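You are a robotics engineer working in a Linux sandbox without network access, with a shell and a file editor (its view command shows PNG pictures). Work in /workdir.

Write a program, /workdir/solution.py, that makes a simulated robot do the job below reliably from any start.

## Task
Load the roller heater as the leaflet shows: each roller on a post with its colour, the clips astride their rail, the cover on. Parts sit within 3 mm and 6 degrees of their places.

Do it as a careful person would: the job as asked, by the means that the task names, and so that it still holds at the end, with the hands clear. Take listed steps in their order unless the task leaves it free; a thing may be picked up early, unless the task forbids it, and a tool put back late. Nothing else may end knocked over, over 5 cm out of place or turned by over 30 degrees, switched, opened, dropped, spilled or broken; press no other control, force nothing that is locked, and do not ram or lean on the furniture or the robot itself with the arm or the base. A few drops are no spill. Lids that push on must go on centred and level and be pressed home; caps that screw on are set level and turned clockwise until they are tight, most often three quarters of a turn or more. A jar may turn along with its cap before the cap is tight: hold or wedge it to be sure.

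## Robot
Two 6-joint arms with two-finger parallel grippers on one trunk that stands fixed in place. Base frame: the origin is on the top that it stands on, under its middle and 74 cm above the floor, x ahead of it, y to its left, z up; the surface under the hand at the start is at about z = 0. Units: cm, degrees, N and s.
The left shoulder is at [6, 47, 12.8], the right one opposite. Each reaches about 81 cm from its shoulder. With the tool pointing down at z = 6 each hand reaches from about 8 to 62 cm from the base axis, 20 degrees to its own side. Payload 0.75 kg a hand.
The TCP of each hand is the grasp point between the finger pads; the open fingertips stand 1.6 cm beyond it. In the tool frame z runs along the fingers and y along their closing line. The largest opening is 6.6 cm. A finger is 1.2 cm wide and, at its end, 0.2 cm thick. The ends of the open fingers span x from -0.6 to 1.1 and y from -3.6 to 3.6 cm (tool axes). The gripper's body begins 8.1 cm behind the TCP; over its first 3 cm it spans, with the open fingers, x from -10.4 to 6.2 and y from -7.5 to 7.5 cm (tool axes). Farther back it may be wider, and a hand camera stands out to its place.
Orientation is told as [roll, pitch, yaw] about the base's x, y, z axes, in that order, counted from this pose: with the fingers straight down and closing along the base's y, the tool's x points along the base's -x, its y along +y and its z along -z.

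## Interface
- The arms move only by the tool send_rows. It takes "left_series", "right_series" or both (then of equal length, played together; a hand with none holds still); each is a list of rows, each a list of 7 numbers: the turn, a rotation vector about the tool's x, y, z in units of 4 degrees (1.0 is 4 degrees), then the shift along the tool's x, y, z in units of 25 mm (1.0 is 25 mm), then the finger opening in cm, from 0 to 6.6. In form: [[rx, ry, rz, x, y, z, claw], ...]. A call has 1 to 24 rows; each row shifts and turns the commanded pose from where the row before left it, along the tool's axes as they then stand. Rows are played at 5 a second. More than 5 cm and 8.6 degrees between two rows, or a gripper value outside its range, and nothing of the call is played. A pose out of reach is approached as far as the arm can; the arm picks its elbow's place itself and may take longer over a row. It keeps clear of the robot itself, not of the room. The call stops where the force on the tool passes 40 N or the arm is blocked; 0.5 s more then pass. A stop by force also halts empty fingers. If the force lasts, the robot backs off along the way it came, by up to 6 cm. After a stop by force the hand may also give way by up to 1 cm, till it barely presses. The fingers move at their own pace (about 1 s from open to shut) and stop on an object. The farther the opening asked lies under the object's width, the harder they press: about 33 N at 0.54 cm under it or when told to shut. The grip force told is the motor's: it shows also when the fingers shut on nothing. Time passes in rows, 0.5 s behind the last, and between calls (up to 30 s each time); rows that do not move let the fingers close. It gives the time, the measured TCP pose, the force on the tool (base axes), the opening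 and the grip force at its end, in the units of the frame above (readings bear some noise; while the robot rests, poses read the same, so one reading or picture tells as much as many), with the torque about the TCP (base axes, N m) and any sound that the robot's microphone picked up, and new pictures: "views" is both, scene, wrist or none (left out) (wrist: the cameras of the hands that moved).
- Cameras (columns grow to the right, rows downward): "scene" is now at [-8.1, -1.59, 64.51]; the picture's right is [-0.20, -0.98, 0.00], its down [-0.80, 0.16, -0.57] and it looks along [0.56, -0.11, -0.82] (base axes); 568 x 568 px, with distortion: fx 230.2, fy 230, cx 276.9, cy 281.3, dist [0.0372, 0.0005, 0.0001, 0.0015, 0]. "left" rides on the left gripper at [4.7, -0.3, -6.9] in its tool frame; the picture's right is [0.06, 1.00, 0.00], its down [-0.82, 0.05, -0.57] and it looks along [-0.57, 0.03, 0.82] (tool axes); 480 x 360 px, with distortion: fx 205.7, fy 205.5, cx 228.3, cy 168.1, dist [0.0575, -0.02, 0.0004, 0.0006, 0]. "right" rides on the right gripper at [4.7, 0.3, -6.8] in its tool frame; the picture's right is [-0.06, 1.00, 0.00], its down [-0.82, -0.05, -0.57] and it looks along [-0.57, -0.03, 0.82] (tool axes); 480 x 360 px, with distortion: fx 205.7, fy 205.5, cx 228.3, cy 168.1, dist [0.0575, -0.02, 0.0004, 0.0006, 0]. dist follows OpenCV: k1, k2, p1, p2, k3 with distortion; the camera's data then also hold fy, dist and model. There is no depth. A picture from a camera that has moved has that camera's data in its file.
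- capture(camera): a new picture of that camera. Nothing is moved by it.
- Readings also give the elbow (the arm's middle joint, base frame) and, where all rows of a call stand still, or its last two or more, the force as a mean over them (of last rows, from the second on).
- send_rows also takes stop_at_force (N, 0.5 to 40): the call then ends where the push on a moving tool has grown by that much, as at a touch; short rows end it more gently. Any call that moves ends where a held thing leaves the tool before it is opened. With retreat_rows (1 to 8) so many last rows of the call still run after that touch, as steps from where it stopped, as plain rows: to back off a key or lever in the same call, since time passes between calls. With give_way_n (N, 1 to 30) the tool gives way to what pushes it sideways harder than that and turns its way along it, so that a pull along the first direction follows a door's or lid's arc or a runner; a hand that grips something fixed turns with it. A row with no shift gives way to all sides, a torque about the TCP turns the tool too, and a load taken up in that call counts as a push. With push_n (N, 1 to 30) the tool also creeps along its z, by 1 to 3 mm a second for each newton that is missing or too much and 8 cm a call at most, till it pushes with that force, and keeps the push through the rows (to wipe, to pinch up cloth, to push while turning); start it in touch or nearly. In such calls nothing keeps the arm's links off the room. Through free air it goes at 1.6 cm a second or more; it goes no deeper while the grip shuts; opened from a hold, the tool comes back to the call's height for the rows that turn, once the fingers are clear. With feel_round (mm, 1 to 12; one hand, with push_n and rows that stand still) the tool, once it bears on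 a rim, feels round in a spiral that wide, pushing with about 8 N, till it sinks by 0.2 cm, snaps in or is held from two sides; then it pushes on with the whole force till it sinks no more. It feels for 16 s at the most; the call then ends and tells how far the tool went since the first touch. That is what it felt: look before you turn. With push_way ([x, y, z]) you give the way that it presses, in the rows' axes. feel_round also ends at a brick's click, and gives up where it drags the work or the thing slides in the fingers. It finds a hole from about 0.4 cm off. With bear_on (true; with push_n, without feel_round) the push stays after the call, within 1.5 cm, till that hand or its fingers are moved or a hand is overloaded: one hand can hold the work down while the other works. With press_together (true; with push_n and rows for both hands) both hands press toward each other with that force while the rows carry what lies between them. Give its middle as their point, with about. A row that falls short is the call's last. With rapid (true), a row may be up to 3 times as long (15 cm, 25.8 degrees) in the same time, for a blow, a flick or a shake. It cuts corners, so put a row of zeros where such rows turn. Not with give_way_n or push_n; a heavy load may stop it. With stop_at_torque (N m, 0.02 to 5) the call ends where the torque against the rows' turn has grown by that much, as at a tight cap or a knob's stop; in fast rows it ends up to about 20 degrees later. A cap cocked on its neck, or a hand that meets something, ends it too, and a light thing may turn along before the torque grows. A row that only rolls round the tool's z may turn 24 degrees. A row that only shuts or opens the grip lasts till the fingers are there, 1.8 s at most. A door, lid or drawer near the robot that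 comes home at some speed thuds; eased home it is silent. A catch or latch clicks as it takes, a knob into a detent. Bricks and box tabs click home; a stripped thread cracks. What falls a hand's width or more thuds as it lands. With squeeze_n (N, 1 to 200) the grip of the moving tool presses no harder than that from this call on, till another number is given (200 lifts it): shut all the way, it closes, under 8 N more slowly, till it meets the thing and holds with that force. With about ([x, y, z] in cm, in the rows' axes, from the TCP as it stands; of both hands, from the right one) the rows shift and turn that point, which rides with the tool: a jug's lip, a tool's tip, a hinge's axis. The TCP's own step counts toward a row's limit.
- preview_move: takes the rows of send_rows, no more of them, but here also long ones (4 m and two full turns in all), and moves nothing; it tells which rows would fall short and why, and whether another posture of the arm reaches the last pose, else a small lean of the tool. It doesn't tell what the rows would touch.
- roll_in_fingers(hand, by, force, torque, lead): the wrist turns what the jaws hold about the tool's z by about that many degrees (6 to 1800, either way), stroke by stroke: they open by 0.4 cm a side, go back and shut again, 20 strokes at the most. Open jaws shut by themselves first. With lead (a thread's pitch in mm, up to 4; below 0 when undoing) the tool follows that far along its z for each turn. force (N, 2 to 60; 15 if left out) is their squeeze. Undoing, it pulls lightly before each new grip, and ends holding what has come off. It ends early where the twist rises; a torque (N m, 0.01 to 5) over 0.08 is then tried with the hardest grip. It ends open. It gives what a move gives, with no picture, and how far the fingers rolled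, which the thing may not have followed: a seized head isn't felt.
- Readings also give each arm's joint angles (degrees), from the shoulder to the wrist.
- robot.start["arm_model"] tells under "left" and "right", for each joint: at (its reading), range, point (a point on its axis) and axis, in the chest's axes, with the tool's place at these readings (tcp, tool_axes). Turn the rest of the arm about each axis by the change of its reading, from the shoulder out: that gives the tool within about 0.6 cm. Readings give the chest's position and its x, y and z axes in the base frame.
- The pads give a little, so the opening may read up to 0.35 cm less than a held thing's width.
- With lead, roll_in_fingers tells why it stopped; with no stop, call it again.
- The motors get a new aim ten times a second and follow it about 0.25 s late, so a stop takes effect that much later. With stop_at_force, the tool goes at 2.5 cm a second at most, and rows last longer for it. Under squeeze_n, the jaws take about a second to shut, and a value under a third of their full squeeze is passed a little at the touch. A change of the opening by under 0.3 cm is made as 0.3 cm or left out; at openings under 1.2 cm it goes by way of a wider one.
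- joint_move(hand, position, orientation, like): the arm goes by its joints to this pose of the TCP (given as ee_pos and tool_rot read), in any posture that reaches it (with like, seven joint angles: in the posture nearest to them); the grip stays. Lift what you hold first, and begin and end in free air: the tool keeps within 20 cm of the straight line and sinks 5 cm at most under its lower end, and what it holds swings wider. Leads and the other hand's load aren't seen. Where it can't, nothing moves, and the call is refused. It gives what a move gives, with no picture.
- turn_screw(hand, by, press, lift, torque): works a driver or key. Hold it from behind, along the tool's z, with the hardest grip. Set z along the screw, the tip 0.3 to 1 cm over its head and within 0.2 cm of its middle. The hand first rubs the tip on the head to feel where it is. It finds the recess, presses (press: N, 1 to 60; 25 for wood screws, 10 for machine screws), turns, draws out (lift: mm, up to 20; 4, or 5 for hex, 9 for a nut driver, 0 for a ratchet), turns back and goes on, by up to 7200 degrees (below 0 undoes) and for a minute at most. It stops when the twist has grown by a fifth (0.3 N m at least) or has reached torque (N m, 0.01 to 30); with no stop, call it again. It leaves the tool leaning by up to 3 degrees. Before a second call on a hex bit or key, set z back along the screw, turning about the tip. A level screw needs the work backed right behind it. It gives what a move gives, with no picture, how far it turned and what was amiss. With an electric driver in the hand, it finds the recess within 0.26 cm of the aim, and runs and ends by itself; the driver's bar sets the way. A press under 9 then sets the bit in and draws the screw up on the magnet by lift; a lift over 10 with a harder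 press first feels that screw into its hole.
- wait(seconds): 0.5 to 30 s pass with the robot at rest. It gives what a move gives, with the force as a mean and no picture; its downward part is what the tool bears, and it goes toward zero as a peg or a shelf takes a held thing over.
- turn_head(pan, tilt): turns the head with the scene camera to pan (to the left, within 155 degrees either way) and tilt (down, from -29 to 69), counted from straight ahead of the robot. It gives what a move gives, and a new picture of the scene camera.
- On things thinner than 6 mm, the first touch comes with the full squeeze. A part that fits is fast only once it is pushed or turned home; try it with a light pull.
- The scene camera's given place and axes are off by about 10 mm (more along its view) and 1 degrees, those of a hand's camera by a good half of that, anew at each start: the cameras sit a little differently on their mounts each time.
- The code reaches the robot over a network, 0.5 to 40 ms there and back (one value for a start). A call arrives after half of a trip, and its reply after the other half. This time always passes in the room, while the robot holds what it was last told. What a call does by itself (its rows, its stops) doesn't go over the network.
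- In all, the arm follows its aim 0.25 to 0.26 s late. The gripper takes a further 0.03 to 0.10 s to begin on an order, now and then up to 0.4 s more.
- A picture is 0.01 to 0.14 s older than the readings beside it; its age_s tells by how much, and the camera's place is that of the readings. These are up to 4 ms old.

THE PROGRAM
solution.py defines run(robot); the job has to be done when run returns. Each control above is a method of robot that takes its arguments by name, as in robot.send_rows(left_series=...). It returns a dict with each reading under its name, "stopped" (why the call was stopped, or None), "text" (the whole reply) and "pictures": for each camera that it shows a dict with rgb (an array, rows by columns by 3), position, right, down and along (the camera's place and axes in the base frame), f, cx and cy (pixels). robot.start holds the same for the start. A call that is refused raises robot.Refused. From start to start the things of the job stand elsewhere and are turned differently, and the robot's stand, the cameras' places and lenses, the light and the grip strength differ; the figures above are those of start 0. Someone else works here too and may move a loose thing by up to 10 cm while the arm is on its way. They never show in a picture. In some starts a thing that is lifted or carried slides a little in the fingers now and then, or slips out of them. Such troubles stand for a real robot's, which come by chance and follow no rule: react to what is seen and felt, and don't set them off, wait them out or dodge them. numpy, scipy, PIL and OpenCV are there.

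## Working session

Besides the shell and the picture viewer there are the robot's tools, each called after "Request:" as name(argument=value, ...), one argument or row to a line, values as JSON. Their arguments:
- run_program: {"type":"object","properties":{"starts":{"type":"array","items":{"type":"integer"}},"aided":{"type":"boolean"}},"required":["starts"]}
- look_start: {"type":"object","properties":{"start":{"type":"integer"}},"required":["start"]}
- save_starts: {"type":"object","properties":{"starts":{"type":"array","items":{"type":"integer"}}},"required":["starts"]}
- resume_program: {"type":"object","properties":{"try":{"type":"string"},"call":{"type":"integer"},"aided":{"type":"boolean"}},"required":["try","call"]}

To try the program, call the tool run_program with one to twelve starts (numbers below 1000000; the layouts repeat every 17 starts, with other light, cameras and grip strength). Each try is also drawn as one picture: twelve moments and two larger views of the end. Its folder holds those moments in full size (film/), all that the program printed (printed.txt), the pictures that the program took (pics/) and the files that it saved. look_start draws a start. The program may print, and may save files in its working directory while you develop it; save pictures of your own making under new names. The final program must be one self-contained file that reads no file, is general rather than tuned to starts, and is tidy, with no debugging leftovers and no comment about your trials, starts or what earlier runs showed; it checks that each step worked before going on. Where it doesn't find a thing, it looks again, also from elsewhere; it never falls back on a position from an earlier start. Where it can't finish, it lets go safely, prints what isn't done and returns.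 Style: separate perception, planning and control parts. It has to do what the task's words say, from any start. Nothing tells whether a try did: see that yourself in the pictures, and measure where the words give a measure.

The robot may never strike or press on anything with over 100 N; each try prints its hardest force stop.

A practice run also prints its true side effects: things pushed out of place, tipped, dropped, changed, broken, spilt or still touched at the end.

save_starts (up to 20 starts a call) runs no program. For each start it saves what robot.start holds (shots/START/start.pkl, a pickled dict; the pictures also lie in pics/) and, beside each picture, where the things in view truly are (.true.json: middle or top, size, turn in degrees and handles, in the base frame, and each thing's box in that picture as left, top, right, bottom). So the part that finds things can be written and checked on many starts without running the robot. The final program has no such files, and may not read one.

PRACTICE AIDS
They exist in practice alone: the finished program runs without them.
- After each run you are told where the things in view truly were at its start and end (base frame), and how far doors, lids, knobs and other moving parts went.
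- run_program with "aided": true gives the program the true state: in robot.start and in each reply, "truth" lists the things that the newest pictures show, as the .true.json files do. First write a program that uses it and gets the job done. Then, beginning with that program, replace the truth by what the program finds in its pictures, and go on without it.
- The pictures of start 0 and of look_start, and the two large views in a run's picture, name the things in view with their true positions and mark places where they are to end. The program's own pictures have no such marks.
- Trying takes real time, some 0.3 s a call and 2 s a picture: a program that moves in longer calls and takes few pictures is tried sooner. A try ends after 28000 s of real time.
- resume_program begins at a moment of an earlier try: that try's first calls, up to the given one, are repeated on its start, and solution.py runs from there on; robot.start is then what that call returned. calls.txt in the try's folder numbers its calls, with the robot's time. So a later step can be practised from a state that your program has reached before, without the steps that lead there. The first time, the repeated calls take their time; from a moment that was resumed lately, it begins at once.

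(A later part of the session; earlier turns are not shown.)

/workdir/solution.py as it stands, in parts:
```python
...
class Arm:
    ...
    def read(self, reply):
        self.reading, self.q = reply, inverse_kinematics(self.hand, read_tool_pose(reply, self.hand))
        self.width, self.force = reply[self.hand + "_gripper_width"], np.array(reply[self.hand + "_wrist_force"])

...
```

```bash
cd /workdir && cat src/80_arm.py
```

```text
# =============================================================================
# Control
# =============================================================================

FIRM, SQUEEZE = 26.0, 28.0  # the hardest push and the grip, in newtons


class Setback(Exception):
    """A step did not work; the job takes stock before it goes on."""


def waypoints(start, end):
    """Poses from start to end, each within one row's limits of the one before."""
    change = to_twist(inverse(start) @ end)
    count = int(max(np.degrees(np.linalg.norm(change[:3])) / 8.2, np.linalg.norm(change[3:]) / 4.5)) + 1
    return [start @ from_twist(change * (k + 1) / count) for k in range(count)]


def row(start, end, opening):
    step = to_twist(inverse(start) @ end)
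    return np.r_[np.degrees(step[:3]) / 4, step[3:] / 2.5, opening].tolist()


class Arm:
    """Brings one hand to true poses, learning on the way by how much each joint trails its command.

    The bias corrects the sag and the friction that are expected, and is learnt in free air. In
    contact the soft joints serve as springs: thrust is the deflection that gives the push, and
    strain makes up for the rest of their lag but fades, so that the hand follows a guide.
    """

    GAIN = np.array([0.7, 0.9, 0.7, 0.7, 0.7, 0.7])
    COMPLIANCE = 32.8 / np.array([80, 250, 250, 45, 45, 10])  # degrees that a joint gives way, per N cm / degree

    def __init__(self, robot, hand):
        self.robot, self.hand, self.opening = robot, hand, FULLY_OPEN
        reading = read_tool_pose(robot.start, hand)
        self.model = HandModel(hand, inverse(reading) @ read_camera_pose(robot.start["pictures"][hand]))
        self.read(robot.start)
        self.goal, self.heading, self.bias, self.drags = self.tool, np.zeros(6), np.zeros((2, 6)), [5.0]
        self.command = forward_kinematics(hand, self.q + self.trail())
        self.unload()

    @property
    def tool(self):
        return self.model.tool(self.q)

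    @property
    def load(self):
        """What bears the hand up, beyond the friction that the readings show on the way down."""
        return self.force[2] - np.median(self.drags[-9:])

    def read(self, reply):
        self.reading, self.q = reply, inverse_kinematics(self.hand, read_tool_pose(reply, self.hand))
        self.width, self.force = reply[self.hand + "_gripper_width"], np.array(reply[self.hand + "_wrist_force"])

    def unload(self):
        self.thrust, self.strain, self.pushes, self.drift = np.zeros(6), np.zeros(6), [0.0], 0.0

    def trail(self):
        """By how much the joints trail through weight and friction."""
        reach = np.linalg.norm(self.goal[:2, 3] - shoulder(self.hand)[:2])
        sag, friction = self.bias + [[0, 0.25 - 0.035 * reach, -0.6, 0, -0.25, 0],
                                     [0.12, 0.42 + 0.014 * reach, 0.5, 0.1, 0.24, 0.15]]
        return sag + self.heading * friction

    def learn(self, lag):
        self.bias = self.bias + lag / 2 * [np.ones(6), self.heading]

    def play(self, commands, **options):
        """Send commanded poses as rows."""
        path = [self.command]
        for command in commands:
            path += waypoints(path[-1], command)
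        for first in range(0, len(path) - 1, 24):
            piece = path[first:first + 25]
            rows = [row(start, end, self.opening) for start, end in zip(piece, piece[1:])]
            reply = self.robot.send_rows(**{self.hand + "_series": rows}, **options)
            self.command = piece[-1]
            self.read(reply)
            if reply["stopped"] or "out of reach" in reply["text"]:
                self.resume_from(reply)
        astray = to_twist(inverse(self.command) @ read_tool_pose(reply, self.hand))
        if np.linalg.norm(astray[:3]) > np.radians(12) or np.linalg.norm(astray[3:]) > 7:
            self.resume_from(reply)
        return reply

    def resume_from(self, reply):
        self.command, self.goal, self.bias = read_tool_pose(reply, self.hand), self.tool, np.zeros((2, 6))
        self.unload()
        raise Setback(f"the {self.hand} arm stopped short: {reply['stopped'] or 'out of reach'}")

    def settle(self):
        """Command the very pose that is read: at the start and after a stop the command is known only roughly."""
        hand, reading = self.hand, self.reading
        with contextlib.suppress(self.robot.Refused):
            self.read(self.robot.joint_move(hand=hand, position=reading[hand + "_ee_pos"],
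                                            orientation=reading[hand + "_tool_rot"],
                                            like=reading[hand + "_joint angles"]))
            self.command, self.goal = read_tool_pose(reading, hand), self.tool

    def follow(self, goals, point):
        """Move through true poses, leaning about that point of the tool where reach is short. Returns the lag."""
        commands, wanted = [], self.q
        for goal in goals:
            self.goal = within_reach(self.model, goal, apply(goal, point))
            last, wanted = wanted, self.model.joints(self.goal)
            self.heading = np.clip(self.heading + 8 * (wanted - last), -1, 1)
            commands.append(forward_kinematics(self.hand, wanted + self.trail() + self.thrust + self.strain))
        self.play(commands)
        return self.GAIN * (wanted - self.q)

    def miss(self, goal, point):
        """The shift that would bring that point of the tool to where the goal has it."""
        return apply(goal, point) - apply(self.tool, point)

    def travel(self, goal, point=np.zeros(3)):
        """Swing over to a pose that is clear of everything."""
        self.bias = np.zeros((2, 6))
        poses = swing(self.model, self.goal, within_reach(self.model, goal, apply(goal, point)))
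        self.learn(0.5 * self.follow(poses, point))

    def lower(self, goal, point, within=0.15, way_up=Z):
        """Come down on the goal through free air, or until the hand meets something. Returns the height left."""
        for _ in range(16):
            height = -self.miss(goal, point)[2]
            if height < within:
                break
            step = min(height, max(0.7, 0.55 * (height - 0.5)))
            lag = self.follow([shifted(goal, (height - step) * way_up)], point)
            if self.load > 6:
                break
            self.learn(lag)
            if height + self.miss(goal, point)[2] > 0.45:
                self.drags.append(self.force[2])
        return -self.miss(goal, point)[2]

    def press(self, goal, point, force, stride=0.7, free=np.zeros(3)):
        """Go down toward the goal along a guide, until it takes that force. Returns the height left.

        What slides with friction goes the way that it is pushed, so the push is slanted to keep
        to the goal's line along the direction in which the guide leaves it free.
        """
        slopes = np.array([apply(self.model.tool(self.q + step) - self.tool, point) for step in np.eye(6)])
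        give = self.COMPLIANCE[:, None] * slopes
        upward = 10 * (self.model.joints(shifted(goal, 0.1 * Z)) - self.model.joints(goal))
        for _ in range(40):
            height, push = -self.miss(goal, point)[2], self.pushes[-1]
            if height < 0.12 or push > force or push > 15 and np.linalg.norm(self.force) > 36:
                break
            target = shifted(goal, max(height - min(stride, np.interp(push, (2, 7), (0.7, 0.25))), 0) * Z)
            lag = self.follow([target], point)
            short, aside = -self.miss(target, point)[2], self.miss(target, point) @ free
            self.pushes.append(max(push + 1.2 * short / (slopes[:, 2] @ give[:, 2]), 0))
            self.drift += 4 * aside * max(height + self.miss(goal, point)[2], 0)
            self.thrust = self.pushes[-1] * give @ (np.clip(2.5 * aside + self.drift, -0.35, 0.35) * free - Z)
            self.strain = 0.7 * self.strain + lag + self.GAIN * upward * short
        return -self.miss(goal, point)[2]

    def relax(self):
        """Stop pressing, and stay where the hand has got to."""
        self.goal, self.heading = self.tool, np.zeros(6)
        self.unload()
        self.follow([self.goal], np.zeros(3))

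    def rock_up(self, goal, point, axis):
        """Work a tight part up toward the goal by rocking it about that point. Returns the height left.

        A plain pull would lift the light thing that the part sits on.
        """
        rolls = [Rotation.from_rotvec(np.radians(angle) * axis).as_matrix() for angle in (2.5, *5 * (5, 0, -5, 0))]
        pull = 0.9
        for _ in range(16):
            height = self.miss(goal, point)[2]
            if height < 0:
                break
            pulled = shifted(goal, (pull - height) * Z)
            self.follow([turned_about(pulled, R, apply(pulled, point)) for R in rolls], point)
            left = self.miss(goal, point)[2]
            self.strain += self.GAIN * (self.model.joints(shifted(goal, -left * Z)) - self.q)
            pull = np.clip(pull + 0.2 - (height - left), 0.6, 1.8)
        self.relax()
        return self.miss(goal, point)[2]

    def rise(self, height, point=np.zeros(3)):
        """Go straight up, gently at first, until that point of the tool is at the height."""
        start = self.goal
        for _ in range(3):
            low = apply(self.tool, point)[2]
            if low > height - 0.5:
                return
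            heights = np.r_[low + 0.1, low + 0.35, np.linspace(low, height, int((height - low) / 1.2) + 2)[1:]]
            self.learn(self.follow([shifted(start, rise * Z) for rise in heights - apply(start, point)[2]], point))

    def set_fingers(self, opening):
        self.opening = min(opening, FULLY_OPEN)
        self.play([self.command] * 2, squeeze_n=SQUEEZE)

    def picture(self):
        return self.play([self.command], views="wrist")["pictures"][self.hand]

    def look(self):
        picture = self.picture()
        return self.model.view(picture, self.q, self.width)
```

```bash
cd /workdir && cat src/70_plan.py src/60_table.py
```

```text
# =============================================================================
# Planning
# =============================================================================

CARRY = 13.5  # the height of a carried part's lowest point
FULLY_OPEN, PICK_MARGIN, RELEASE_MARGIN = 6.6, 1.8, 0.7
RELAY_COST = 5.0
SIDE_ROOM = 59.5  # how far to either side the arms may go, since a wall may stand beside the table
LOWEST_JOINTS, HIGHEST_JOINTS = np.array([-130, -90, 27, -95, 20, -160]), np.array([130, 62, 158, 95, 119, 160])
WIDE_AIMS = ((30, 20), (30, 42), (45, 26))
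FURTHER_AIMS = ((16, 8), (44, 4), (46, 46), (18, 30), (30, 56), (54, 14))

# A part goes to a slot, with its place in the heater's frame, or to a place on the table, with no slot.
Move = namedtuple("Move", "cost hand part grasp pick_turn slot place")


def reaches(q):
    return ((q > LOWEST_JOINTS) & (q < HIGHEST_JOINTS)).all(-1)


def carried(tools, points):
    """Points of the tool's frame, for a stack of tool poses."""
    return points @ np.swapaxes(tools[..., :3, :3], -1, -2) + tools[..., None, :3, 3]


def outreach(points):
    """How far the hand reaches toward the leaflet, which leans at the back of the table."""
    return (points[..., 0] - 0.5 * points[..., 2]).max(-1) - 46


def trespass(hand, tools):
    """By how much the arm comes too near to a side wall or to the robot itself, for a stack of tool poses."""
    bearing, lean = np.radians(np.moveaxis(inverse_kinematics(hand, tools), -1, 0)[:2])
    elbow, body = shoulder(hand)[1] + UPPER_ARM[2] * np.sin(lean) * np.sin(bearing), carried(tools, HAND_BODY)
    aside = np.maximum(np.abs(elbow) + 3.5, np.abs(body[..., 1]).max(-1)) - SIDE_ROOM
    return np.maximum(aside, 0) + 3 * np.maximum(1.5 - clearance(body, ROBOT).min(-1), 0)


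def roomy(hand, tool):
    """The tool's pose, shifted on the level as little as will give the arm room."""
    shifts = grid(9, 1.5)
    costs = 10 * trespass(hand, np.array([shifted(tool, by) for by in shifts])) + np.linalg.norm(shifts, axis=1)
    return shifted(tool, shifts[costs.argmin()])


def within_reach(model, tool, pivot):
    """The tool's pose, leant toward the shoulder about the pivot as far as the arm needs it."""
    axis = unit(np.cross(Z, shoulder(model.hand) - pivot))
    for angle in np.arange(0, 20, 0.5):
        leant = turned_about(tool, Rotation.from_rotvec(np.radians(angle) * axis).as_matrix(), pivot)
        if model.joints(leant)[2] > LOWEST_JOINTS[2]:
            break
    return leant


def swing(model, start, end):
    """Poses on an arc round the shoulder, turning as the joints do on their straight way."""
    first, last, centre = model.joints(start), model.joints(end), shoulder(model.hand)
    a, b = (np.array([np.hypot(x, y), np.arctan2(y, x), z]) for x, y, z in (T[:3, 3] - centre for T in (start, end)))

    def pose_at(t):
        radius, bearing, z = a + t * (b - a)
        return pose(model.tool(first + t * (last - first))[:3, :3],
                    centre + [radius * np.cos(bearing), radius * np.sin(bearing), z])

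    step = 20 * max((to_twist(inverse(pose_at(t)) @ pose_at(t + 0.05)) for t in (0, 0.5, 0.95)), key=np.linalg.norm)
    count = int(max(np.linalg.norm(step[3:]) / 3.0, np.degrees(np.linalg.norm(step[:3])) / 7.0)) + 1
    return [roomy(model.hand, pose_at(k / count)) for k in range(1, count)] + [end]


def aloft(kind, place):
    """The pose at which a part is carried over a place."""
    return shifted(place, max(CARRY - kind.span(place)[0], 0) * Z)


def way_up(tool):
    """The way up between the fingers, scaled to rise by 1."""
    way = Z - tool[2, 1] * tool[:3, 1]
    return way / way[2]


# ---- Where to look from -----------------------------------------------------

def vantages(model, aims, heights, pitches, ahead):
    """Tool poses that the arm reaches and from which its camera sees one of the aims, with their joint angles."""
    tools = []
    for aim, yaw, pitch, height in itertools.product(aims, range(0, 360, 15), pitches, heights):
        tool = tool_pose((0, 0, height), yaw, pitch)
        eye, ray = apply(tool, model.mount[:3, 3]), tool[:3, :3] @ [-ahead, 0, 1]
        tools.append(shifted(tool, aim - eye - ray * (aim[2] - eye[2]) / ray[2]))
    tools = np.array(tools)
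    q, points = model.joints(tools), carried(tools, hand_points(FULLY_OPEN))
    clear = (clearance(points, ROBOT).min(-1) > 3) & (outreach(points) < 0) & (trespass(model.hand, tools) == 0)
    good = reaches(q) & (q[:, 2] > 36) & (np.abs(q[:, 5]) < 110) & clear
    return tools[good], q[good]


def varied_vantages(model, aims, heights, count):
    """Vantages in postures that differ as much as they can."""
    tools, q = vantages(model, aims, heights, (-8, 4, 16, 28), 0.4)
    if not len(tools):
        return []
    spaced = q * [1, 1, 1, 2, 1, 0.5]
    gaps, chosen = -np.linalg.norm(spaced - spaced.mean(0), axis=1), []
    for _ in range(min(count, len(tools))):
        chosen.append(gaps.argmax())
        gaps = np.linalg.norm(spaced[:, None] - spaced[chosen], axis=2).min(1)
    return [tools[k] for k in chosen[:1] + sorted(chosen[1:], key=lambda k: q[k, 5])]


def heater_vantages(model, heater, count):
    return varied_vantages(model, apply(heater, [(x, 0, DECK_TOP) for x in (-5, 0, 5)]), (17, 23), count)


def stations_round(models, point):
    """A few (hand, tool pose) from which a point is seen from several sides."""
    hand = "left" if point[1] > 0 else "right"
    return [(hand, tool) for tool in varied_vantages(models[hand], [point], [max(17, point[2] + 9)], 4)]


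def survey_rounds(models):
    """Lists of (hand, tool pose) that cover the table, first coarsely, then closely."""
    for height, aims in itertools.product((26, 19), (WIDE_AIMS, FURTHER_AIMS)):
        stations = []
        for hand, (x, y) in itertools.product(HANDS, aims):
            tools, q = vantages(models[hand], [np.array([x, y * SIDE[hand], 3.0])], [height], (0, 10, 20, 30), 0.33)
            strain = (q[:, 5] / 90) ** 2 + ramp(q[:, 2], 60, 30) + (1 + tools[:, 2, 2]) * 10
            stations += [(hand, tools[k]) for k in np.argsort(strain)[:1]]
        yield stations


# ---- What to move, and how --------------------------------------------------

def share_in_sight(model, tools, points):
    """The share of the points that the camera sees beside the fingers, for a stack of tool poses."""
    seen = (points - carried(tools, model.mount[None, :3, 3])) @ tools[..., :3, :3]
    ahead, aside = -seen[..., 0] / seen[..., 2], np.abs(seen[..., 1]) / seen[..., 2]
    return ((ahead > -0.05) & (ahead < 0.4) & (aside < 0.9)).mean(-1)


def posture_costs(model, tools, rises, landmarks):
    """The cost to the arm of these tool poses, and of rising from them, first clear, then to carry."""
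    low, clear, carrying = (model.joints(shifted(tools, rise * Z)) for rise in (0, *rises))
    cost = 2 * ramp(carrying[:, 2], 45, 11) ** 2 + 2 * ramp(clear[:, 2], 45, 22) ** 2
    cost += (low[:, 5] / 160) ** 2 + ramp(carrying[:, 4], 112, 120) + 50 * (carrying[:, 4] > 122)
    cost += 10 * np.max([trespass(model.hand, shifted(tools, rise * Z)) for rise in (0, rises[1])], 0)
    for rise in rises if landmarks is not None else ():
        cost += 1.5 * np.exp(-8 * share_in_sight(model, shifted(tools, rise * Z), landmarks))
    return np.where(reaches(low) & reaches(clear), cost, np.inf)


def best_move(part, picks, puts, slot, place):
    total = picks.min(2) + puts.min(2)
    best = hand, grasp = np.unravel_index(total.argmin(), total.shape)
    pick_turn, put_turn = (part.kind.turns[costs[best].argmin()] for costs in (picks, puts))
    return Move(total[best], HANDS[hand], part, part.grasps[grasp], pick_turn, slot, place @ put_turn)


def cheapest(moves):
    return min((move for move in moves if move and np.isfinite(move.cost)), key=lambda move: move.cost, default=None)


class Planner:
    """Chooses the next move. Costs are arrays by hand, grasp and turn, infinite where a thing can't be done."""

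    def __init__(self, models, table):
        self.models, self.table, self.slot = models, table, None

    def site_costs(self, kind, grasps, place, prisms, seated=False):
        """The costs of holding a part at a place."""
        tools = place @ kind.turns @ np.array([[grasp.tool] for grasp in grasps])
        tilt, cant = np.degrees(np.arccos(np.clip([-tools[..., 2, 2], np.abs(tools[..., 2, 1])], -1, 1)))
        makeshift = np.array([[grasp.makeshift] for grasp in grasps])
        usable = (tilt < 60) & (cant > 55) & ~(makeshift & seated)
        cost = (makeshift + (tilt / (kind.easy if seated else 35)) ** 2 + ((90 - cant) / 15) ** 2)[usable]
        tools, bottom = tools[usable], kind.span(place)[0]

        margin = RELEASE_MARGIN if seated else PICK_MARGIN
        points = carried(tools, np.array([hand_points(grasp.width + margin) for grasp in grasps])[usable.nonzero()[0]])
        near = [p for p in prisms if np.hypot(*(p[:2] - place[:2, 3])) < 26 + np.hypot(*p[3:5]) + p[5]]
        gap = np.minimum(clearance(points, near), points[..., 2] + 0.3 - min(bottom, FOOT)).min(-1, initial=20)
        cost += np.where(gap > -0.3, 2 * np.exp(-gap / 0.5), np.inf) + 0.5 * np.maximum(outreach(points) - 1, 0)
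        for failed in self.table.mishaps:
            alike = (tools[:, :3, :3] * failed[:3, :3]).sum((1, 2)) > 1 + 2 * np.cos(np.radians(25))
            cost += 2.5 * alike * (np.linalg.norm(tools[:, :3, 3] - failed[:3, 3], axis=1) < 2.5)

        rises = 1 + (kind.entry if seated else 1), max(CARRY - bottom, 2)
        landmarks = apply(self.table.heater, heater_shape(self.table.loaded).points[::3]) if seated else None
        costs = np.full((len(HANDS), *usable.shape), np.inf)
        costs[:, usable] = [cost + posture_costs(self.models[hand], tools, rises, landmarks) for hand in HANDS]
        return costs

    def pick_costs(self, part):
        if part is self.table.hold:
            return np.array([[[0 if hand == part.hand else np.inf]] for hand in HANDS])
        return self.site_costs(part.kind, part.grasps, part.place, self.table.prisms([part]))

    def seat_costs(self, slot, grasps=None, also_loaded=()):
        kind, prisms = SLOTS[slot][0], self.table.prisms(self.table.strays(), also_loaded)
        grasps, seat = grasps or kind.grasps, self.table.seat(slot)
        costs = self.site_costs(kind, grasps, seat, prisms, seated=True)
        if kind is CLIP:  # a neighbour on the camera's side hides the divider that a clip is aimed by
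            sides = -(seat @ kind.turns)[:, :3, 1]
            costs += 0.7 * (clearance(seat[:3, 3] + 3 * sides + 3 * Z, prisms) < 0)
        return costs

    def next_slot(self, picks):
        """The open slot that begins the cheapest order of filling them all, for parts that cost so much to pick."""
        handicap = np.minimum(picks.min(2), picks.min() + RELAY_COST).clip(0, 50)

        @functools.lru_cache(maxsize=None)
        def cost(slot, earlier):
            return min((self.seat_costs(slot, also_loaded=earlier).min(2) + handicap).min(), 100)

        return min(itertools.permutations(self.table.open_slots()),
                   key=lambda order: sum(cost(slot, frozenset(order[:k])) for k, slot in enumerate(order)))[0]

    def bare_places(self, part, attitude, hands, count):
        """Poses on the bare table, clear of everything else and handy for these hands."""
        corners = part.kind.corners(attitude)
        ticks = np.array(list(itertools.product(np.linspace(0, 1, 7), repeat=2)))
        outline = np.c_[corners.min(0)[:2] - 0.7 + ticks * (np.ptp(corners, axis=0)[:2] + 1.4), 0 * ticks[:, 0]]
        shifts = CELLS[20:-16:4, 24:96:4].reshape(-1, 3)
        shifts = shifts[self.table.is_bare(outline + shifts[:, None]).mean(1) > 0.97]
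        room = clearance(outline + shifts[:, None], self.table.prisms([part])).min(1)
        stretch = sum((np.linalg.norm((shifts - shoulder(hand))[:, :2], axis=1) - 42) ** 2 for hand in hands)
        order = np.argsort(stretch / 100 - np.minimum(room, 8) / 3 + ramp(np.linalg.norm(shifts, axis=1), 22, 12))
        return [shifted(attitude, shifts[k]) for k in order[room[order] > 1.0][:count]]

    def stopover(self, part, picks, onward, rests=(np.eye(4),)):
        """The best move to a place on the table from which a further move, with these costs, takes the part on."""
        kind, prisms, moves = part.kind, self.table.prisms([part]), []
        hands = [HANDS[costs.min((1, 2)).argmin()] for costs in (picks, onward)]
        for rest in rests:
            yaws = [0] if kind.round and tilt_of(rest) < 1 else range(0, 180 if tilt_of(rest) < 1 else 360, 45)
            for attitude in turned(rest, yaws):
                for place in self.bare_places(part, attitude, hands, max(24 // len(yaws), 4)):
                    there = self.site_costs(kind, kind.grasps, place, prisms)
                    puts = self.site_costs(kind, part.grasps, place, prisms) if part is self.table.hold else there
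                    move = best_move(part, picks, puts, None, place)
                    moves.append(move._replace(cost=move.cost + RELAY_COST + (there.min(2) + onward.min(2)).min()))
        return cheapest(moves)

    def turn_over(self, part, picks):
        """The best move that lays a part down so that a hand can stand it up from there."""
        tilts = np.array([[180 - tilt_of(grasp.tool)] for grasp in part.kind.grasps])
        onward = np.where(tilts < 56, (tilts / 35) ** 2, np.inf) * np.ones((len(HANDS), 1, 1))
        return self.stopover(part, picks, onward + 0.01 * picks.min((1, 2), keepdims=True).clip(0, 50), part.kind.rests)

    def next_move(self):
        """The next move, or None."""
        table = self.table
        options = sorted(((part, self.pick_costs(part)) for part in table.candidates()), key=lambda o: o[1].min())
        if not table.hold or self.slot not in table.open_slots():
            self.slot = self.next_slot(options[0][1])
        seats = self.seat_costs(self.slot)
        move = cheapest(best_move(part, picks, self.seat_costs(self.slot, part.grasps) if table.hold else seats,
                                  self.slot, SLOTS[self.slot][1]) for part, picks in options)
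        for part, picks in options:
            least = RELAY_COST + picks.min() + seats.min()
            if np.isfinite(least) and (not move or part is options[0][0] and move.cost > least):
                move = cheapest([move, self.stopover(part, picks, seats)]) or self.turn_over(part, picks)
        return move


# ---- What is known of the table ---------------------------------------------

CELLS = np.stack(np.meshgrid(np.arange(0, 60, 0.5), np.arange(-60, 60, 0.5), [0.0]), -1)[:, :, 0]
AMONG_POSTS = 7.0  # about the height at which a part lies that has fallen on the heater

# Obstacles are rounded upright prisms: x, y, yaw, half x, half y, radius, top.
ROBOT = [(0, 0, 0, 0, 0, 5.3, 5.0), (-2, 0, 0, 0, 0, 3.5, 70.0),
         *((*shoulder(hand)[:2], 0, 0, 0, radius, top) for hand in HANDS for radius, top in ((10.5, 1.5), (7, 18)))]


def prisms_of(blocks, place):
    return [(*place[:2, 3], yaw_of(place), half_x, half_y, radius, place[2, 3] + top)
            for half_x, half_y, radius, top in blocks]


def bulk_of(kind, place):
    if tilt_of(place) < 1:
        return prisms_of(kind.blocks, place)
    corners = kind.corners(place)
    middle, size, yaw = cv2.minAreaRect(corners[:, :2].astype(np.float32))
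    return [(*middle, yaw, size[0] / 2, size[1] / 2, 0, corners[:, 2].max())]


def clearance(points, prisms):
    """How far each point lies outside the nearest prism."""
    gap = np.full(points.shape[:-1], 20.0)
    for x, y, yaw, half_x, half_y, radius, top in prisms:
        out = np.abs((points[..., :2] - (x, y)) @ turn(2, yaw)[:2, :2]) - (half_x, half_y)
        aside = np.hypot(*np.moveaxis(np.maximum(out, 0), -1, 0)) + np.minimum(out.max(-1), 0) - radius
        gap = np.minimum(gap, np.maximum(aside, points[..., 2] - top))
    return gap


class Part:
    """A loose part. One that is seen nearly upright is taken to stand."""

    def __init__(self, kind, place, doubt=0.0):
        self.kind, self.grasps = kind, kind.grasps
        self.seen_at(place, doubt)

    def seen_at(self, place, doubt=0.0):
        self.middle, self.doubt = apply(place, self.kind.shape.middle), doubt
        if tilt_of(place) < self.kind.lean + 2:
            place = upright(*(self.middle - self.kind.shape.middle[2] * Z), yaw_of(place))
        self.place = place


class Hold:
    """A part in a hand, and the pose that it came from. Its place and foot are in the tool's frame."""

    def __init__(self, kind, hand, grasp, origin):
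        self.kind, self.hand, self.origin = kind, hand, origin
        self.held_by(grasp)

    def held_by(self, grasp):
        self.grasp, self.grasps, self.place = grasp, [grasp], inverse(grasp.tool)
        self.foot = self.place[:3, 3]


class Table:
    """The heater, its loaded slots, the parts that are loose or in a hand, and where the table is bare.

    lost      the kind of the part that went missing last, and the point at which to look for it
    mishaps   the tool poses at which picking or placing has gone wrong
    """

    def __init__(self):
        self.heater, self.loaded, self.loose, self.hold = None, frozenset(), [], None
        self.lost, self.mishaps, self.bare = None, [], np.zeros(CELLS.shape[:2], bool)

    def seat(self, slot):
        return self.heater @ SLOTS[slot][1]

    def open_slots(self):
        """The empty slots of the leaflet's first unfinished step."""
        empty = [slot for slot in range(len(SLOTS)) if slot not in self.loaded]
        return [slot for slot in empty if SLOTS[slot][0] is SLOTS[empty[0]][0]]

    def needed(self):
        return Counter(kind for slot, (kind, _) in enumerate(SLOTS) if slot not in self.loaded)

    def missing(self):
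        """The kinds of which fewer parts are known than are still needed."""
        return list(self.needed() - Counter(part.kind for part in self.loose))

    def on_heater(self, point):
        return (np.abs(apply(inverse(self.heater), point)[:2]) < (13.5, 7.5)).all()

    def strays(self):
        return [part for part in self.loose if self.on_heater(part.middle)]

    def candidates(self):
        """The parts that may go next: the one in the hand, any that lie on the heater, else all of the step."""
        parts = [part for part in self.loose if part.kind is SLOTS[self.open_slots()[0]][0]]
        return [self.hold] if self.hold else [part for part in parts if part in self.strays()] or parts

    def note(self, part):
        """Enter a part, unless a better sighting has one there."""
        same = [other for other in self.loose if np.linalg.norm(other.middle - part.middle) < 2.0]
        if all(other.doubt >= part.doubt for other in same):
            self.loose = [other for other in self.loose if other not in same] + [part]

    def lose(self, kind, place, radius=0.0):
        """A part is gone from that place, and others within the radius may have been knocked."""
        point = apply(place, kind.shape.middle)
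        point[2] = (AMONG_POSTS if self.on_heater(point) else FOOT) + kind.shows_at
        self.loose, self.lost = [part for part in self.loose if apart(part.place, place) > radius], (kind, point)

    def things(self, parts=()):
        """The heater and these parts, each as (shape, pose)."""
        return [(heater_shape(self.loaded), self.heater), *((part.kind.shape, part.place) for part in parts)]

    def prisms(self, without=(), also_loaded=()):
        prisms = [*ROBOT, *prisms_of([(13.5, 7.5, 0, DECK_TOP)], self.heater),
                  *prisms_of([(0.3, 6.1, 0, RAIL_TOP)], self.heater @ upright(RAIL_X, 0))]
        for slot, (kind, _) in enumerate(SLOTS):
            if slot in self.loaded or slot in also_loaded:
                prisms += bulk_of(kind, self.seat(slot))
            elif kind.round:
                prisms += prisms_of([(0, 0, POST_RADIUS[kind.stuff], POST_TOP - DECK_TOP)], self.seat(slot))
        for part in self.loose:
            if part not in without:
                prisms += bulk_of(part.kind, part.place)
        return prisms

    def is_bare(self, points):
        cells = ((points[..., :2] - CELLS[0, 0, :2]) / 0.5).round().astype(int)
        column, line = np.moveaxis(np.clip(cells, 0, np.array(CELLS.shape[1::-1]) - 1), -1, 0)
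        return self.bare[line, column]
```

```bash
cd /workdir && cat dev/trace.py dev/build.sh dev/tx.sh dev/t.sh; dev/build.sh; python -c "import ast;ast.parse(open('solution.py').read())"; wc solution.py; ls
```

```text
# ---- dev tracing (not part of the final file) ----
import pickle as _pk, traceback as _tb, time as _time
_OUT = []
_CALLS = []
def _log(*a): _OUT.append('%4d ' % len(_CALLS) + ' '.join(str(x) for x in a))
def _r(v, n=2): return '[' + ' '.join('%.*f' % (n, x) for x in np.ravel(v)) + ']'
def _tw(T): x = to_twist(T); return _r(np.degrees(x[:3]), 1) + _r(x[3:])
class _Proxy:
    def __init__(s, r): s._r = r; s.start = r.start; s.Refused = r.Refused; s.last = r.start; s.truth = r.start.get('truth')
    def __getattr__(s, name):
        def call(**kw):
            try: rep = getattr(s._r, name)(**kw)
            except s.Refused as e:
                _log('REFUSED', name, e); _CALLS.append((name, kw, str(e))); raise
            _CALLS.append((name, kw, _strip(rep))); s.last = rep
            if rep.get('pictures') and rep.get('truth'): s.truth = rep['truth']
            if rep.get('stopped'): _log('STOPPED', rep['stopped'])
            return rep
        return call
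def _strip(rep):
    out = {k: v for k, v in rep.items() if k not in ('arm_model',)}
    out['pictures'] = {c: {k: v for k, v in p.items() if k != 'rgb'} for c, p in (rep.get('pictures') or {}).items()}
    return out
def _wrap(owner, name, after=None, before=None):
    f = owner[name] if isinstance(owner, dict) else getattr(owner, name, None)
    if f is None: return
    def g(*a, **k):
        if before: before(*a, **k)
        out = f(*a, **k)
        if after: after(out, *a, **k)
        return out
    if isinstance(owner, dict): owner[name] = g
    else: setattr(owner, name, g)
_FITS = []
def _fitlog(what, fit, guess):
    if fit is None: return _log('   ', what, 'NONE')
    _FITS.append((len(_CALLS), what, fit)) if globals().get('_KEEP') else None
    _log('   ', what, '%d/%d' % (fit.support, fit.expected), 's%.2f' % getattr(fit, 'score', 0), 'at', _r(fit.pose[:3, 3]), 'yaw %.1f tilt %.1f' % (yaw_of(fit.pose), tilt_of(fit.pose)),
         'd', _tw(inverse(guess) @ fit.pose) if guess is not None else '', 'sd', _r(np.sqrt(np.diag(fit.covariance)[3:])))
_depth = [0]
def _nested(name, label):
    f = globals()[name]
    def g(*a, **k):
        _depth[0] += 1
        try: out = f(*a, **k)
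        finally: _depth[0] -= 1
        if not _depth[0]: label(out, *a, **k)
        return out
    globals()[name] = g
_nested('fit_part', lambda o, v, kind, guess, *a, **k: _fitlog('fit ' + kind.name, o, guess))
_nested('find_part', lambda o, v, kind, guess, *a, **k: _fitlog('find ' + kind.name, o, guess))
_nested('find_seated', lambda o, v, kind, guess, *a, **k: _fitlog('fit ' + kind.name, o, guess))
_nested('fit_heater', lambda o, v, l, guess, *a, **k: _fitlog('fit heater', o, guess))
_nested('find_heater', lambda o, v, l, near=None, *a, **k: _fitlog('find heater', o, near))
_nested('find_standing', lambda o, v, kind: o and _log('    standing', kind.name, *[_r(T[:2, 3], 1) + '%.2f' % d for T, d in o]))
_nested('find_held', lambda o, v, kind, tool, grasp, *a: _fitlog('held ' + kind.name, o, tool @ inverse(grasp.tool)))
_nested('find_fallen', lambda o, v, kind, near, *a: _log('    fallen', kind.name, len(v), 'near', _r(near, 1), None if o is None else (_r(apply(o, kind.shape.middle)), 'z', _r(o[:3, 2]), 'x', _r(o[:3, 0]))))
_G = globals()
_wrap(_G, 'calibrate', lambda o, m, *a: _log('CALIB', _r(o[1], 1), [_r(x.offsets, 1) for x in m.values()]))
_wrap(Planner, 'next_move', lambda m, *a, **k: _log('PLAN', m and (m.hand, m.part.kind.name, 'held' if isinstance(m.part, Hold) else _r(m.part.middle, 1), 'grasp', [g is m.grasp for g in m.part.grasps].index(True), 'pitch %.0f' % (180 - tilt_of(m.grasp.tool)), 'slot', m.slot, _r(m.place[:3, 3], 1), 'tilt %.0f' % tilt_of(m.place), 'cost %.1f' % m.cost)))
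_wrap(Arm, 'follow', lambda o, s, goals, point: _log('      go', s.hand[0], _r(apply(s.tool, point)), 'miss', _r(np.degrees(to_twist(s.goal @ inverse(s.tool))[:3]), 1), _r(s.miss(s.goal, point)), 'b%.1f' % (s.bias[0, 1] + s.heading[1] * s.bias[1, 1]), 'P%.1f dr%.2f' % (s.pushes[-1], s.drift) if s.strain.any() else '', 'F', _r(s.force, 0), 'w', s.width))
_wrap(Arm, 'lower', lambda o, s, goal, point, within=.15, **k: o < within or _log('    lowered', o, 'miss', _r(s.miss(goal, point))))
_wrap(Scout, 'sight_seated', lambda o, s, arm, m: _log('  SITS', m.slot, o is not None and _tw(o)))
_wrap(Arm, 'press', lambda o, s, goal, point, f, **k: _log('    pressed to %.0f N, left %.2f' % (f, o), 'miss', _r(s.miss(goal, point)[:2]), 'push %.0f max %.0f' % (s.pushes[-1], max(s.pushes))))
_wrap(Arm, 'set_fingers', lambda o, s, op, **k: _log('    fingers', op, '->', s.width))
_wrap(Setback, '__init__', lambda o, s, m='': _log('SETBACK', m))
for _n in ('pick', 'seat', 'put_down', 'survey', 'park', 'locate_heater', 'recover', 'examine', 'check_seated'):
    for _c in (Job, Scout): _wrap(_c, _n, before=lambda *a, _n=_n, **k: _log(' ', _n.upper()))
def print(*a): _log("PRINT", *a) if not str(a[0]).startswith("calls") else __builtins__["print"](*a) if isinstance(__builtins__, dict) else __builtins__.print(*a)
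def _restore(job):
    import base64, zlib
    st = _pk.loads(zlib.decompress(base64.b64decode(_STATE)))
    for h, a in job.scout.arms.items():
        for k, v in st[h].items(): setattr(a, k, v)
        for k, v in st[h + 'm'].items(): setattr(a.model, k, v)
    t = job.table; t.heater, t.loaded, t.bare = st['heater'], st['loaded'], st['bare']
    t.loose = [Part(KINDS[k], p, d) for k, p, d in st['loose']]
    if st['hold']:
        k, h, g, o = st['hold']; t.hold = Hold(KINDS[k], h, Grasp(*g), o)
    if st.get('lost'): t.lost = KINDS[st['lost'][0]], st['lost'][1]
    job.scout.out, job.scout.calibrated = st['out'], True
def _prestart(robot):
    if '_STATE' in _G:
        robot.start = dict(robot.start); robot.start['pictures'] = {h: dict(right=X, down=Y, along=Z, position=0 * X) for h in HANDS}
        _wrap(Job, '__init__', lambda o, s, *a: _restore(s))
_run = run
def run(robot):
    p = _Proxy(robot); t0 = _time.process_time(); _prestart(p)
    try: _run(p)
    except Exception:
        _log(_tb.format_exc()); print(_tb.format_exc()[-600:])
    finally:
        _log('END t', p.last.get('time_s'), 'cpu %.0f' % (_time.process_time() - t0))
        if not globals().get('_KEEP'):
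            open('trace.txt', 'w').write('\n'.join(_OUT) + '\n')
            _pk.dump((_strip(robot.start) | {'arm_model': None}, _CALLS), open('calls.pkl', 'wb'))
            print('calls', len(_CALLS), '|', ' | '.join(l.strip()[:90] for l in _OUT if 'SETBACK' in l)[-700:])
_TRUTH = [None]
def _true_rel(job, hold, move):
    T = _TRUTH[0].truth
    if not T: return
    h = [t for t in T if 'heater' in t['name']]
    seat = job.table.heater @ move.place
    c = [t for t in T if 'clip' in t['name'] and np.hypot(*(np.array(t['centre'][:2]) - seat[:2, 3])) < 1.6]
    if h and c:
        H = upright(*h[0]['centre'][:2], 0, h[0]['yaw'])
        _log('    TRUE', 'heater', h[0]['centre'], h[0]['yaw'], 'clip', c[0]['centre'], c[0]['yaw'], 'rel', _r(apply(inverse(H @ move.place), c[0]['centre'])))
_wrap(_Proxy, '__init__', lambda o, s, r: _TRUTH.__setitem__(0, s))
_wrap(Job, 'aim', lambda o, s, arm, hold, place: hold.kind is CLIP and (_log('    AIM foot in seat', _r(-arm.miss(o, hold.foot) @ (s.table.heater @ place)[:3, :3]), 'sidestep', _r(place[:3, 3] - s.unchecked.place[:3, 3])), _true_rel(s, hold, s.unchecked)))
_wrap(Scout, 'sight_seated', lambda o, s, arm, m: m.part.kind is CLIP and _true_rel(s, None, m))
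#!/bin/bash
cd /workdir; cat src/*.py > solution.py; [ "$1" = final ] || cat dev/trace.py >> solution.py; python3 -c "exec(open('solution.py').read())" && wc -l solution.py
#!/bin/bash
# tx.sh run [grep -E pattern]: compact experiment trace
sed 's/  */ /g; s/ sd \[.*//; s/-0\.0\([] ]\)/0\1/g; s/ 0\.\([0-9]\)/ .\1/g; s/\[0\./[./g; s/-0\./-./g' /workdir/runs/$1/trace.txt | grep -E "${2:-.}" | cut -c1-200
#!/bin/bash
# t.sh run from to
awk -v a=${2:-0} -v b=${3:-99999} '$1>=a && $1<=b' /workdir/runs/$1/trace.txt | sed 's/  */ /g; s/ sd \[.*//; s/-0\.0\([] ]\)/0\1/g; s/ 0\.\([0-9]\)/ .\1/g; s/\[0\./[./g; s/-0\./-./g' | cut -c1-150
2120 solution.py
  2120  12909 105943 solution.py
dev
pics
runs
shots
solution.py
src
start0
tmp
```

Request:
run_program(
  starts=[65,64,56,61],
  aided=true,
)

```text
start 65: the program ran to its end; ended at 750 s after 688 calls; force stops 1, the hardest at 40 N; side effects: none; picture: runs/024_start65/film.png
truly, at the start (base frame, cm): roller heater middle [32.8, -2.8, 4.8], turned -2.0 degrees; large roller middle [46.3, 33.7, 3.7], turned 19.0 degrees; large roller middle [40.1, 23.0, 3.7], turned 22.0 degrees; large roller middle [38.6, 11.7, 3.1], turned -163.0 degrees; large roller middle [26.3, 36.5, 3.7], turned -90.0 degrees; medium roller middle [46.4, 25.7, 3.7], turned 14.0 degrees; medium roller middle [35.8, 37.0, 3.7], turned -90.0 degrees; medium roller middle [33.0, 11.8, 3.1], turned -91.0 degrees; small roller middle [46.4, 18.0, 3.7], turned -173.0 degrees; small roller middle [39.8, 30.0, 3.7], turned -90.0 degrees; small roller middle [32.7, 21.2, 3.7], turned -90.0 degrees; roller clip middle [23.6, -22.9, 2.5], turned 165.0 degrees; roller clip middle [32.7, -21.6, 2.5], turned -151.0 degrees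; roller clip middle [26.8, -35.5, 2.5], turned -90.0 degrees; roller clip middle [24.3, -39.8, 2.5], turned 144.0 degrees; clear roller cover middle [43.4, -32.5, 5.7], turned -90.0 degrees
truly, at the end (base frame, cm): roller heater middle [32.9, -2.7, 4.8], turned -1.0 degrees; large roller middle [32.7, 0.8, 8.1], turned -55.0 degrees; large roller middle [37.8, 0.6, 8.1], turned 52.0 degrees; large roller middle [27.8, 0.8, 8.1], turned -154.0 degrees; large roller middle [22.8, 1.1, 8.1], turned -151.0 degrees; medium roller middle [22.2, -6.2, 8.1], turned 4.0 degrees; medium roller middle [29.8, -6.4, 8.1], turned -122.0 degrees; medium roller middle [26.1, -6.3, 8.1], turned -72.0 degrees; small roller middle [36.4, -6.6, 8.1], turned -177.0 degrees; small roller middle [39.6, -6.7, 8.1], turned -109.0 degrees; small roller middle [33.3, -6.5, 8.1], turned -67.0 degrees; roller clip middle [43.4, 1.6, 6.9], turned 179.0 degrees; roller clip middle [43.2, -7.5, 7.0], turned -1.0 degrees; roller clip middle [43.3, -4.4, 7.0], turned -1.0 degrees; roller clip middle [43.3, -1.6, 6.9], turned 178.0 degrees; clear roller cover middle [32.8, -2.6, 9.4], turned 179.0 degrees
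calls 688 | 417 SETBACK the left arm stopped short: stopped in row 1 (left hand): the force on the too

start 64: the program ran to its end; ended at 1113 s after 926 calls; force stops 3, the hardest at 40 N; side effects: none; picture: runs/024_start64/film.png
truly, at the start (base frame, cm): roller heater middle [32.7, 0.8, 4.8], turned 148.0 degrees; large roller middle [46.1, 33.2, 3.7], turned -39.0 degrees; large roller middle [40.3, 22.5, 3.7], turned 6.0 degrees; large roller middle [32.8, 29.0, 3.7], turned -90.0 degrees; large roller middle [26.3, 36.5, 3.7], turned -90.0 degrees; medium roller middle [49.4, 26.3, 3.7], turned 44.0 degrees; medium roller middle [35.8, 37.0, 3.7], turned -90.0 degrees; medium roller middle [24.3, 18.0, 3.7], turned -179.0 degrees; small roller middle [40.8, 40.3, 3.7], turned -95.0 degrees; small roller middle [47.0, 18.6, 3.7], turned 167.0 degrees; small roller middle [23.3, 26.2, 3.7], turned -173.0 degrees; roller clip middle [25.7, -26.4, 2.5], turned -2.0 degrees; roller clip middle [33.3, -21.5, 2.5], turned 4.0 degrees; roller clip middle [26.9, -33.9, 2.5], turned -94.0 degrees; roller clip middle [23.9, -42.9, 2.5], turned -45.0 degrees; clear roller cover middle [43.4, -32.5, 5.7], turned -90.0 degrees
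truly, at the end (base frame, cm): roller heater middle [31.9, 0.9, 4.8], turned 150.0 degrees; large roller middle [25.9, 0.2, 8.1], turned 148.0 degrees; large roller middle [30.3, -2.2, 8.1], turned -42.0 degrees; large roller middle [34.6, -4.7, 8.1], turned -118.0 degrees; large roller middle [39.0, -7.2, 8.1], turned 150.0 degrees; medium roller middle [39.7, 0.8, 8.1], turned 28.0 degrees; medium roller middle [36.4, 2.7, 8.1], turned -176.0 degrees; medium roller middle [43.0, -1.1, 8.1], turned -180.0 degrees; small roller middle [33.4, 4.4, 8.1], turned -120.0 degrees; small roller middle [28.0, 7.5, 8.1], turned 148.0 degrees; small roller middle [30.7, 5.9, 8.1], turned 168.0 degrees; roller clip middle [25.2, 10.0, 6.9], turned -31.0 degrees; roller clip middle [20.7, 2.2, 6.9], turned -31.0 degrees; roller clip middle [22.1, 4.8, 6.9], turned -30.0 degrees; roller clip middle [23.7, 7.4, 6.9], turned -31.0 degrees; clear roller cover middle [31.9, 0.9, 9.4], turned -30.0 degrees
calls 926 | 174 SETBACK the left arm stopped short: stopped in row 6 (left hand): the held thing left  | 620 SETBACK the right arm stopped short: stopped in row 1 (right hand): the force on the t | 679 SETBACK the right arm stopped short: stopped in row 1 (right hand): the force on the t | 699 SETBACK the right arm stopped short: stopped in row 5 (right hand): the force on the t | 714 SETBACK a clip is not where it was

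start 56: the program ran to its end; ended at 723 s after 660 calls; force stops 0; side effects: none; picture: runs/024_start56/film.png
truly, at the start (base frame, cm): roller heater middle [30.5, -0.4, 4.8], turned 142.0 degrees; large roller middle [46.6, 29.3, 3.7], turned -163.0 degrees; large roller middle [40.6, 18.5, 3.7], turned -40.0 degrees; large roller middle [35.6, 28.5, 3.7], turned 129.0 degrees; large roller middle [26.3, 36.5, 3.7], turned -90.0 degrees; medium roller middle [40.2, 39.9, 3.7], turned -172.0 degrees; medium roller middle [35.8, 37.0, 3.7], turned -90.0 degrees; medium roller middle [34.9, 18.7, 3.7], turned -162.0 degrees; small roller middle [49.2, 40.4, 3.7], turned -45.0 degrees; small roller middle [45.1, 34.8, 3.7], turned 17.0 degrees; small roller middle [28.5, 28.3, 3.7], turned 5.0 degrees; roller clip middle [23.6, -21.7, 2.5], turned 146.0 degrees; roller clip middle [32.0, -28.0, 2.5], turned 133.0 degrees; roller clip middle [26.4, -34.6, 2.5], turned -91.0 degrees; roller clip middle [26.2, -40.6, 2.5], turned -91.0 degrees; clear roller cover middle [43.0, -31.9, 5.7], turned -91.0 degrees
truly, at the end (base frame, cm): roller heater middle [30.4, -0.3, 4.8], turned 142.0 degrees; large roller middle [24.5, -0.2, 8.1], turned -130.0 degrees; large roller middle [32.4, -6.2, 8.1], turned -89.0 degrees; large roller middle [28.4, -3.2, 8.1], turned 39.0 degrees; large roller middle [36.4, -9.4, 8.1], turned -119.0 degrees; medium roller middle [38.2, -1.5, 8.1], turned 159.0 degrees; medium roller middle [35.2, 0.9, 8.1], turned 171.0 degrees; medium roller middle [41.1, -3.8, 8.1], turned 168.0 degrees; small roller middle [27.4, 6.8, 8.1], turned -109.0 degrees; small roller middle [32.4, 2.9, 8.1], turned 30.0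 degrees; small roller middle [30.0, 4.8, 8.1], turned -34.0 degrees; roller clip middle [25.0, 9.6, 6.9], turned 142.0 degrees; roller clip middle [19.5, 2.5, 6.9], turned 142.0 degrees; roller clip middle [21.3, 4.9, 6.9], turned -38.0 degrees; roller clip middle [23.2, 7.3, 6.9], turned -38.0 degrees; clear roller cover middle [30.6, -0.3, 9.4], turned -38.0 degrees
calls 660 |

start 61: the program ran to its end; ended at 1477 s after 1131 calls; force stops 5, the hardest at 40 N; side effects: none; picture: runs/024_start61/film.png
truly, at the start (base frame, cm): roller heater middle [30.2, 1.6, 4.8], turned -8.0 degrees; large roller middle [43.3, 37.4, 3.7], turned -42.0 degrees; large roller middle [33.6, 22.6, 3.7], turned -46.0 degrees; large roller middle [32.8, 29.0, 3.7], turned -90.0 degrees; large roller middle [26.3, 36.5, 3.7], turned -90.0 degrees; medium roller middle [45.1, 25.7, 3.7], turned -139.0 degrees; medium roller middle [35.8, 37.0, 3.7], turned -90.0 degrees; medium roller middle [23.3, 20.9, 3.7], turned -53.0 degrees; small roller middle [50.4, 43.4, 3.1], turned 75.0 degrees; small roller middle [44.9, 31.9, 3.7], turned 80.0 degrees; small roller middle [28.2, 25.9, 3.7], turned -108.0 degrees; roller clip middle [32.4, -23.0, 2.5], turned 100.0 degrees; roller clip middle [41.5, -13.7, 1.9], turned 147.0 degrees; roller clip middle [26.8, -35.5, 2.5], turned -90.0 degrees; roller clip middle [18.4, -43.4, 1.9], turned -9.0 degrees; clear roller cover middle [43.4, -32.5, 5.7], turned -90.0 degrees
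truly, at the end (base frame, cm): roller heater middle [30.3, -0.5, 4.8], turned -16.0 degrees; large roller middle [35.9, 1.6, 8.1], turned 14.0 degrees; large roller middle [31.2, 3.0, 8.1], turned -106.0 degrees; large roller middle [26.3, 4.3, 8.1], turned -109.0 degrees; large roller middle [21.6, 5.8, 8.1], turned -166.0 degrees; medium roller middle [22.7, -2.2, 8.1], turned -104.0 degrees; medium roller middle [19.1, -1.1, 8.1], turned 164.0 degrees; medium roller middle [26.4, -3.3, 8.1], turned -77.0 degrees; small roller middle [29.7, -4.3, 8.1], turned 60.0 degrees; small roller middle [35.6, -6.0, 8.1], turned 44.0 degrees; small roller middle [32.6, -5.1, 8.1], turned -106.0 degrees; roller clip middle [39.9, -4.7, 7.0], turned 164.0 degrees; roller clip middle [38.9, -7.8, 7.6], turned 162.0 degrees; roller clip middle [40.7, -1.9, 6.9], turned -14.0 degrees; roller clip middle [41.5, 0.8, 6.9], turned 164.0 degrees; clear roller cover middle [30.3, -0.5, 9.4], turned 164.0 degrees
calls 1131 | 515 SETBACK the right arm stopped short: stopped in row 1 (right hand): the force on the t | 738 SETBACK the right arm stopped short: stopped in row 1 (right hand): the force on the t | 810 SETBACK the fingers missed the clip | 865 SETBACK the right arm stopped short: stopped in row 1 (right hand): the force on the t | 894 SETBACK the clip does not come off its rail | 945 SETBACK the right arm stopped short: stopped in row 1 (right hand): the force on the t | 961 SETBACK the right arm stopped short: stopped in row 21 (right hand): the force on the
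```

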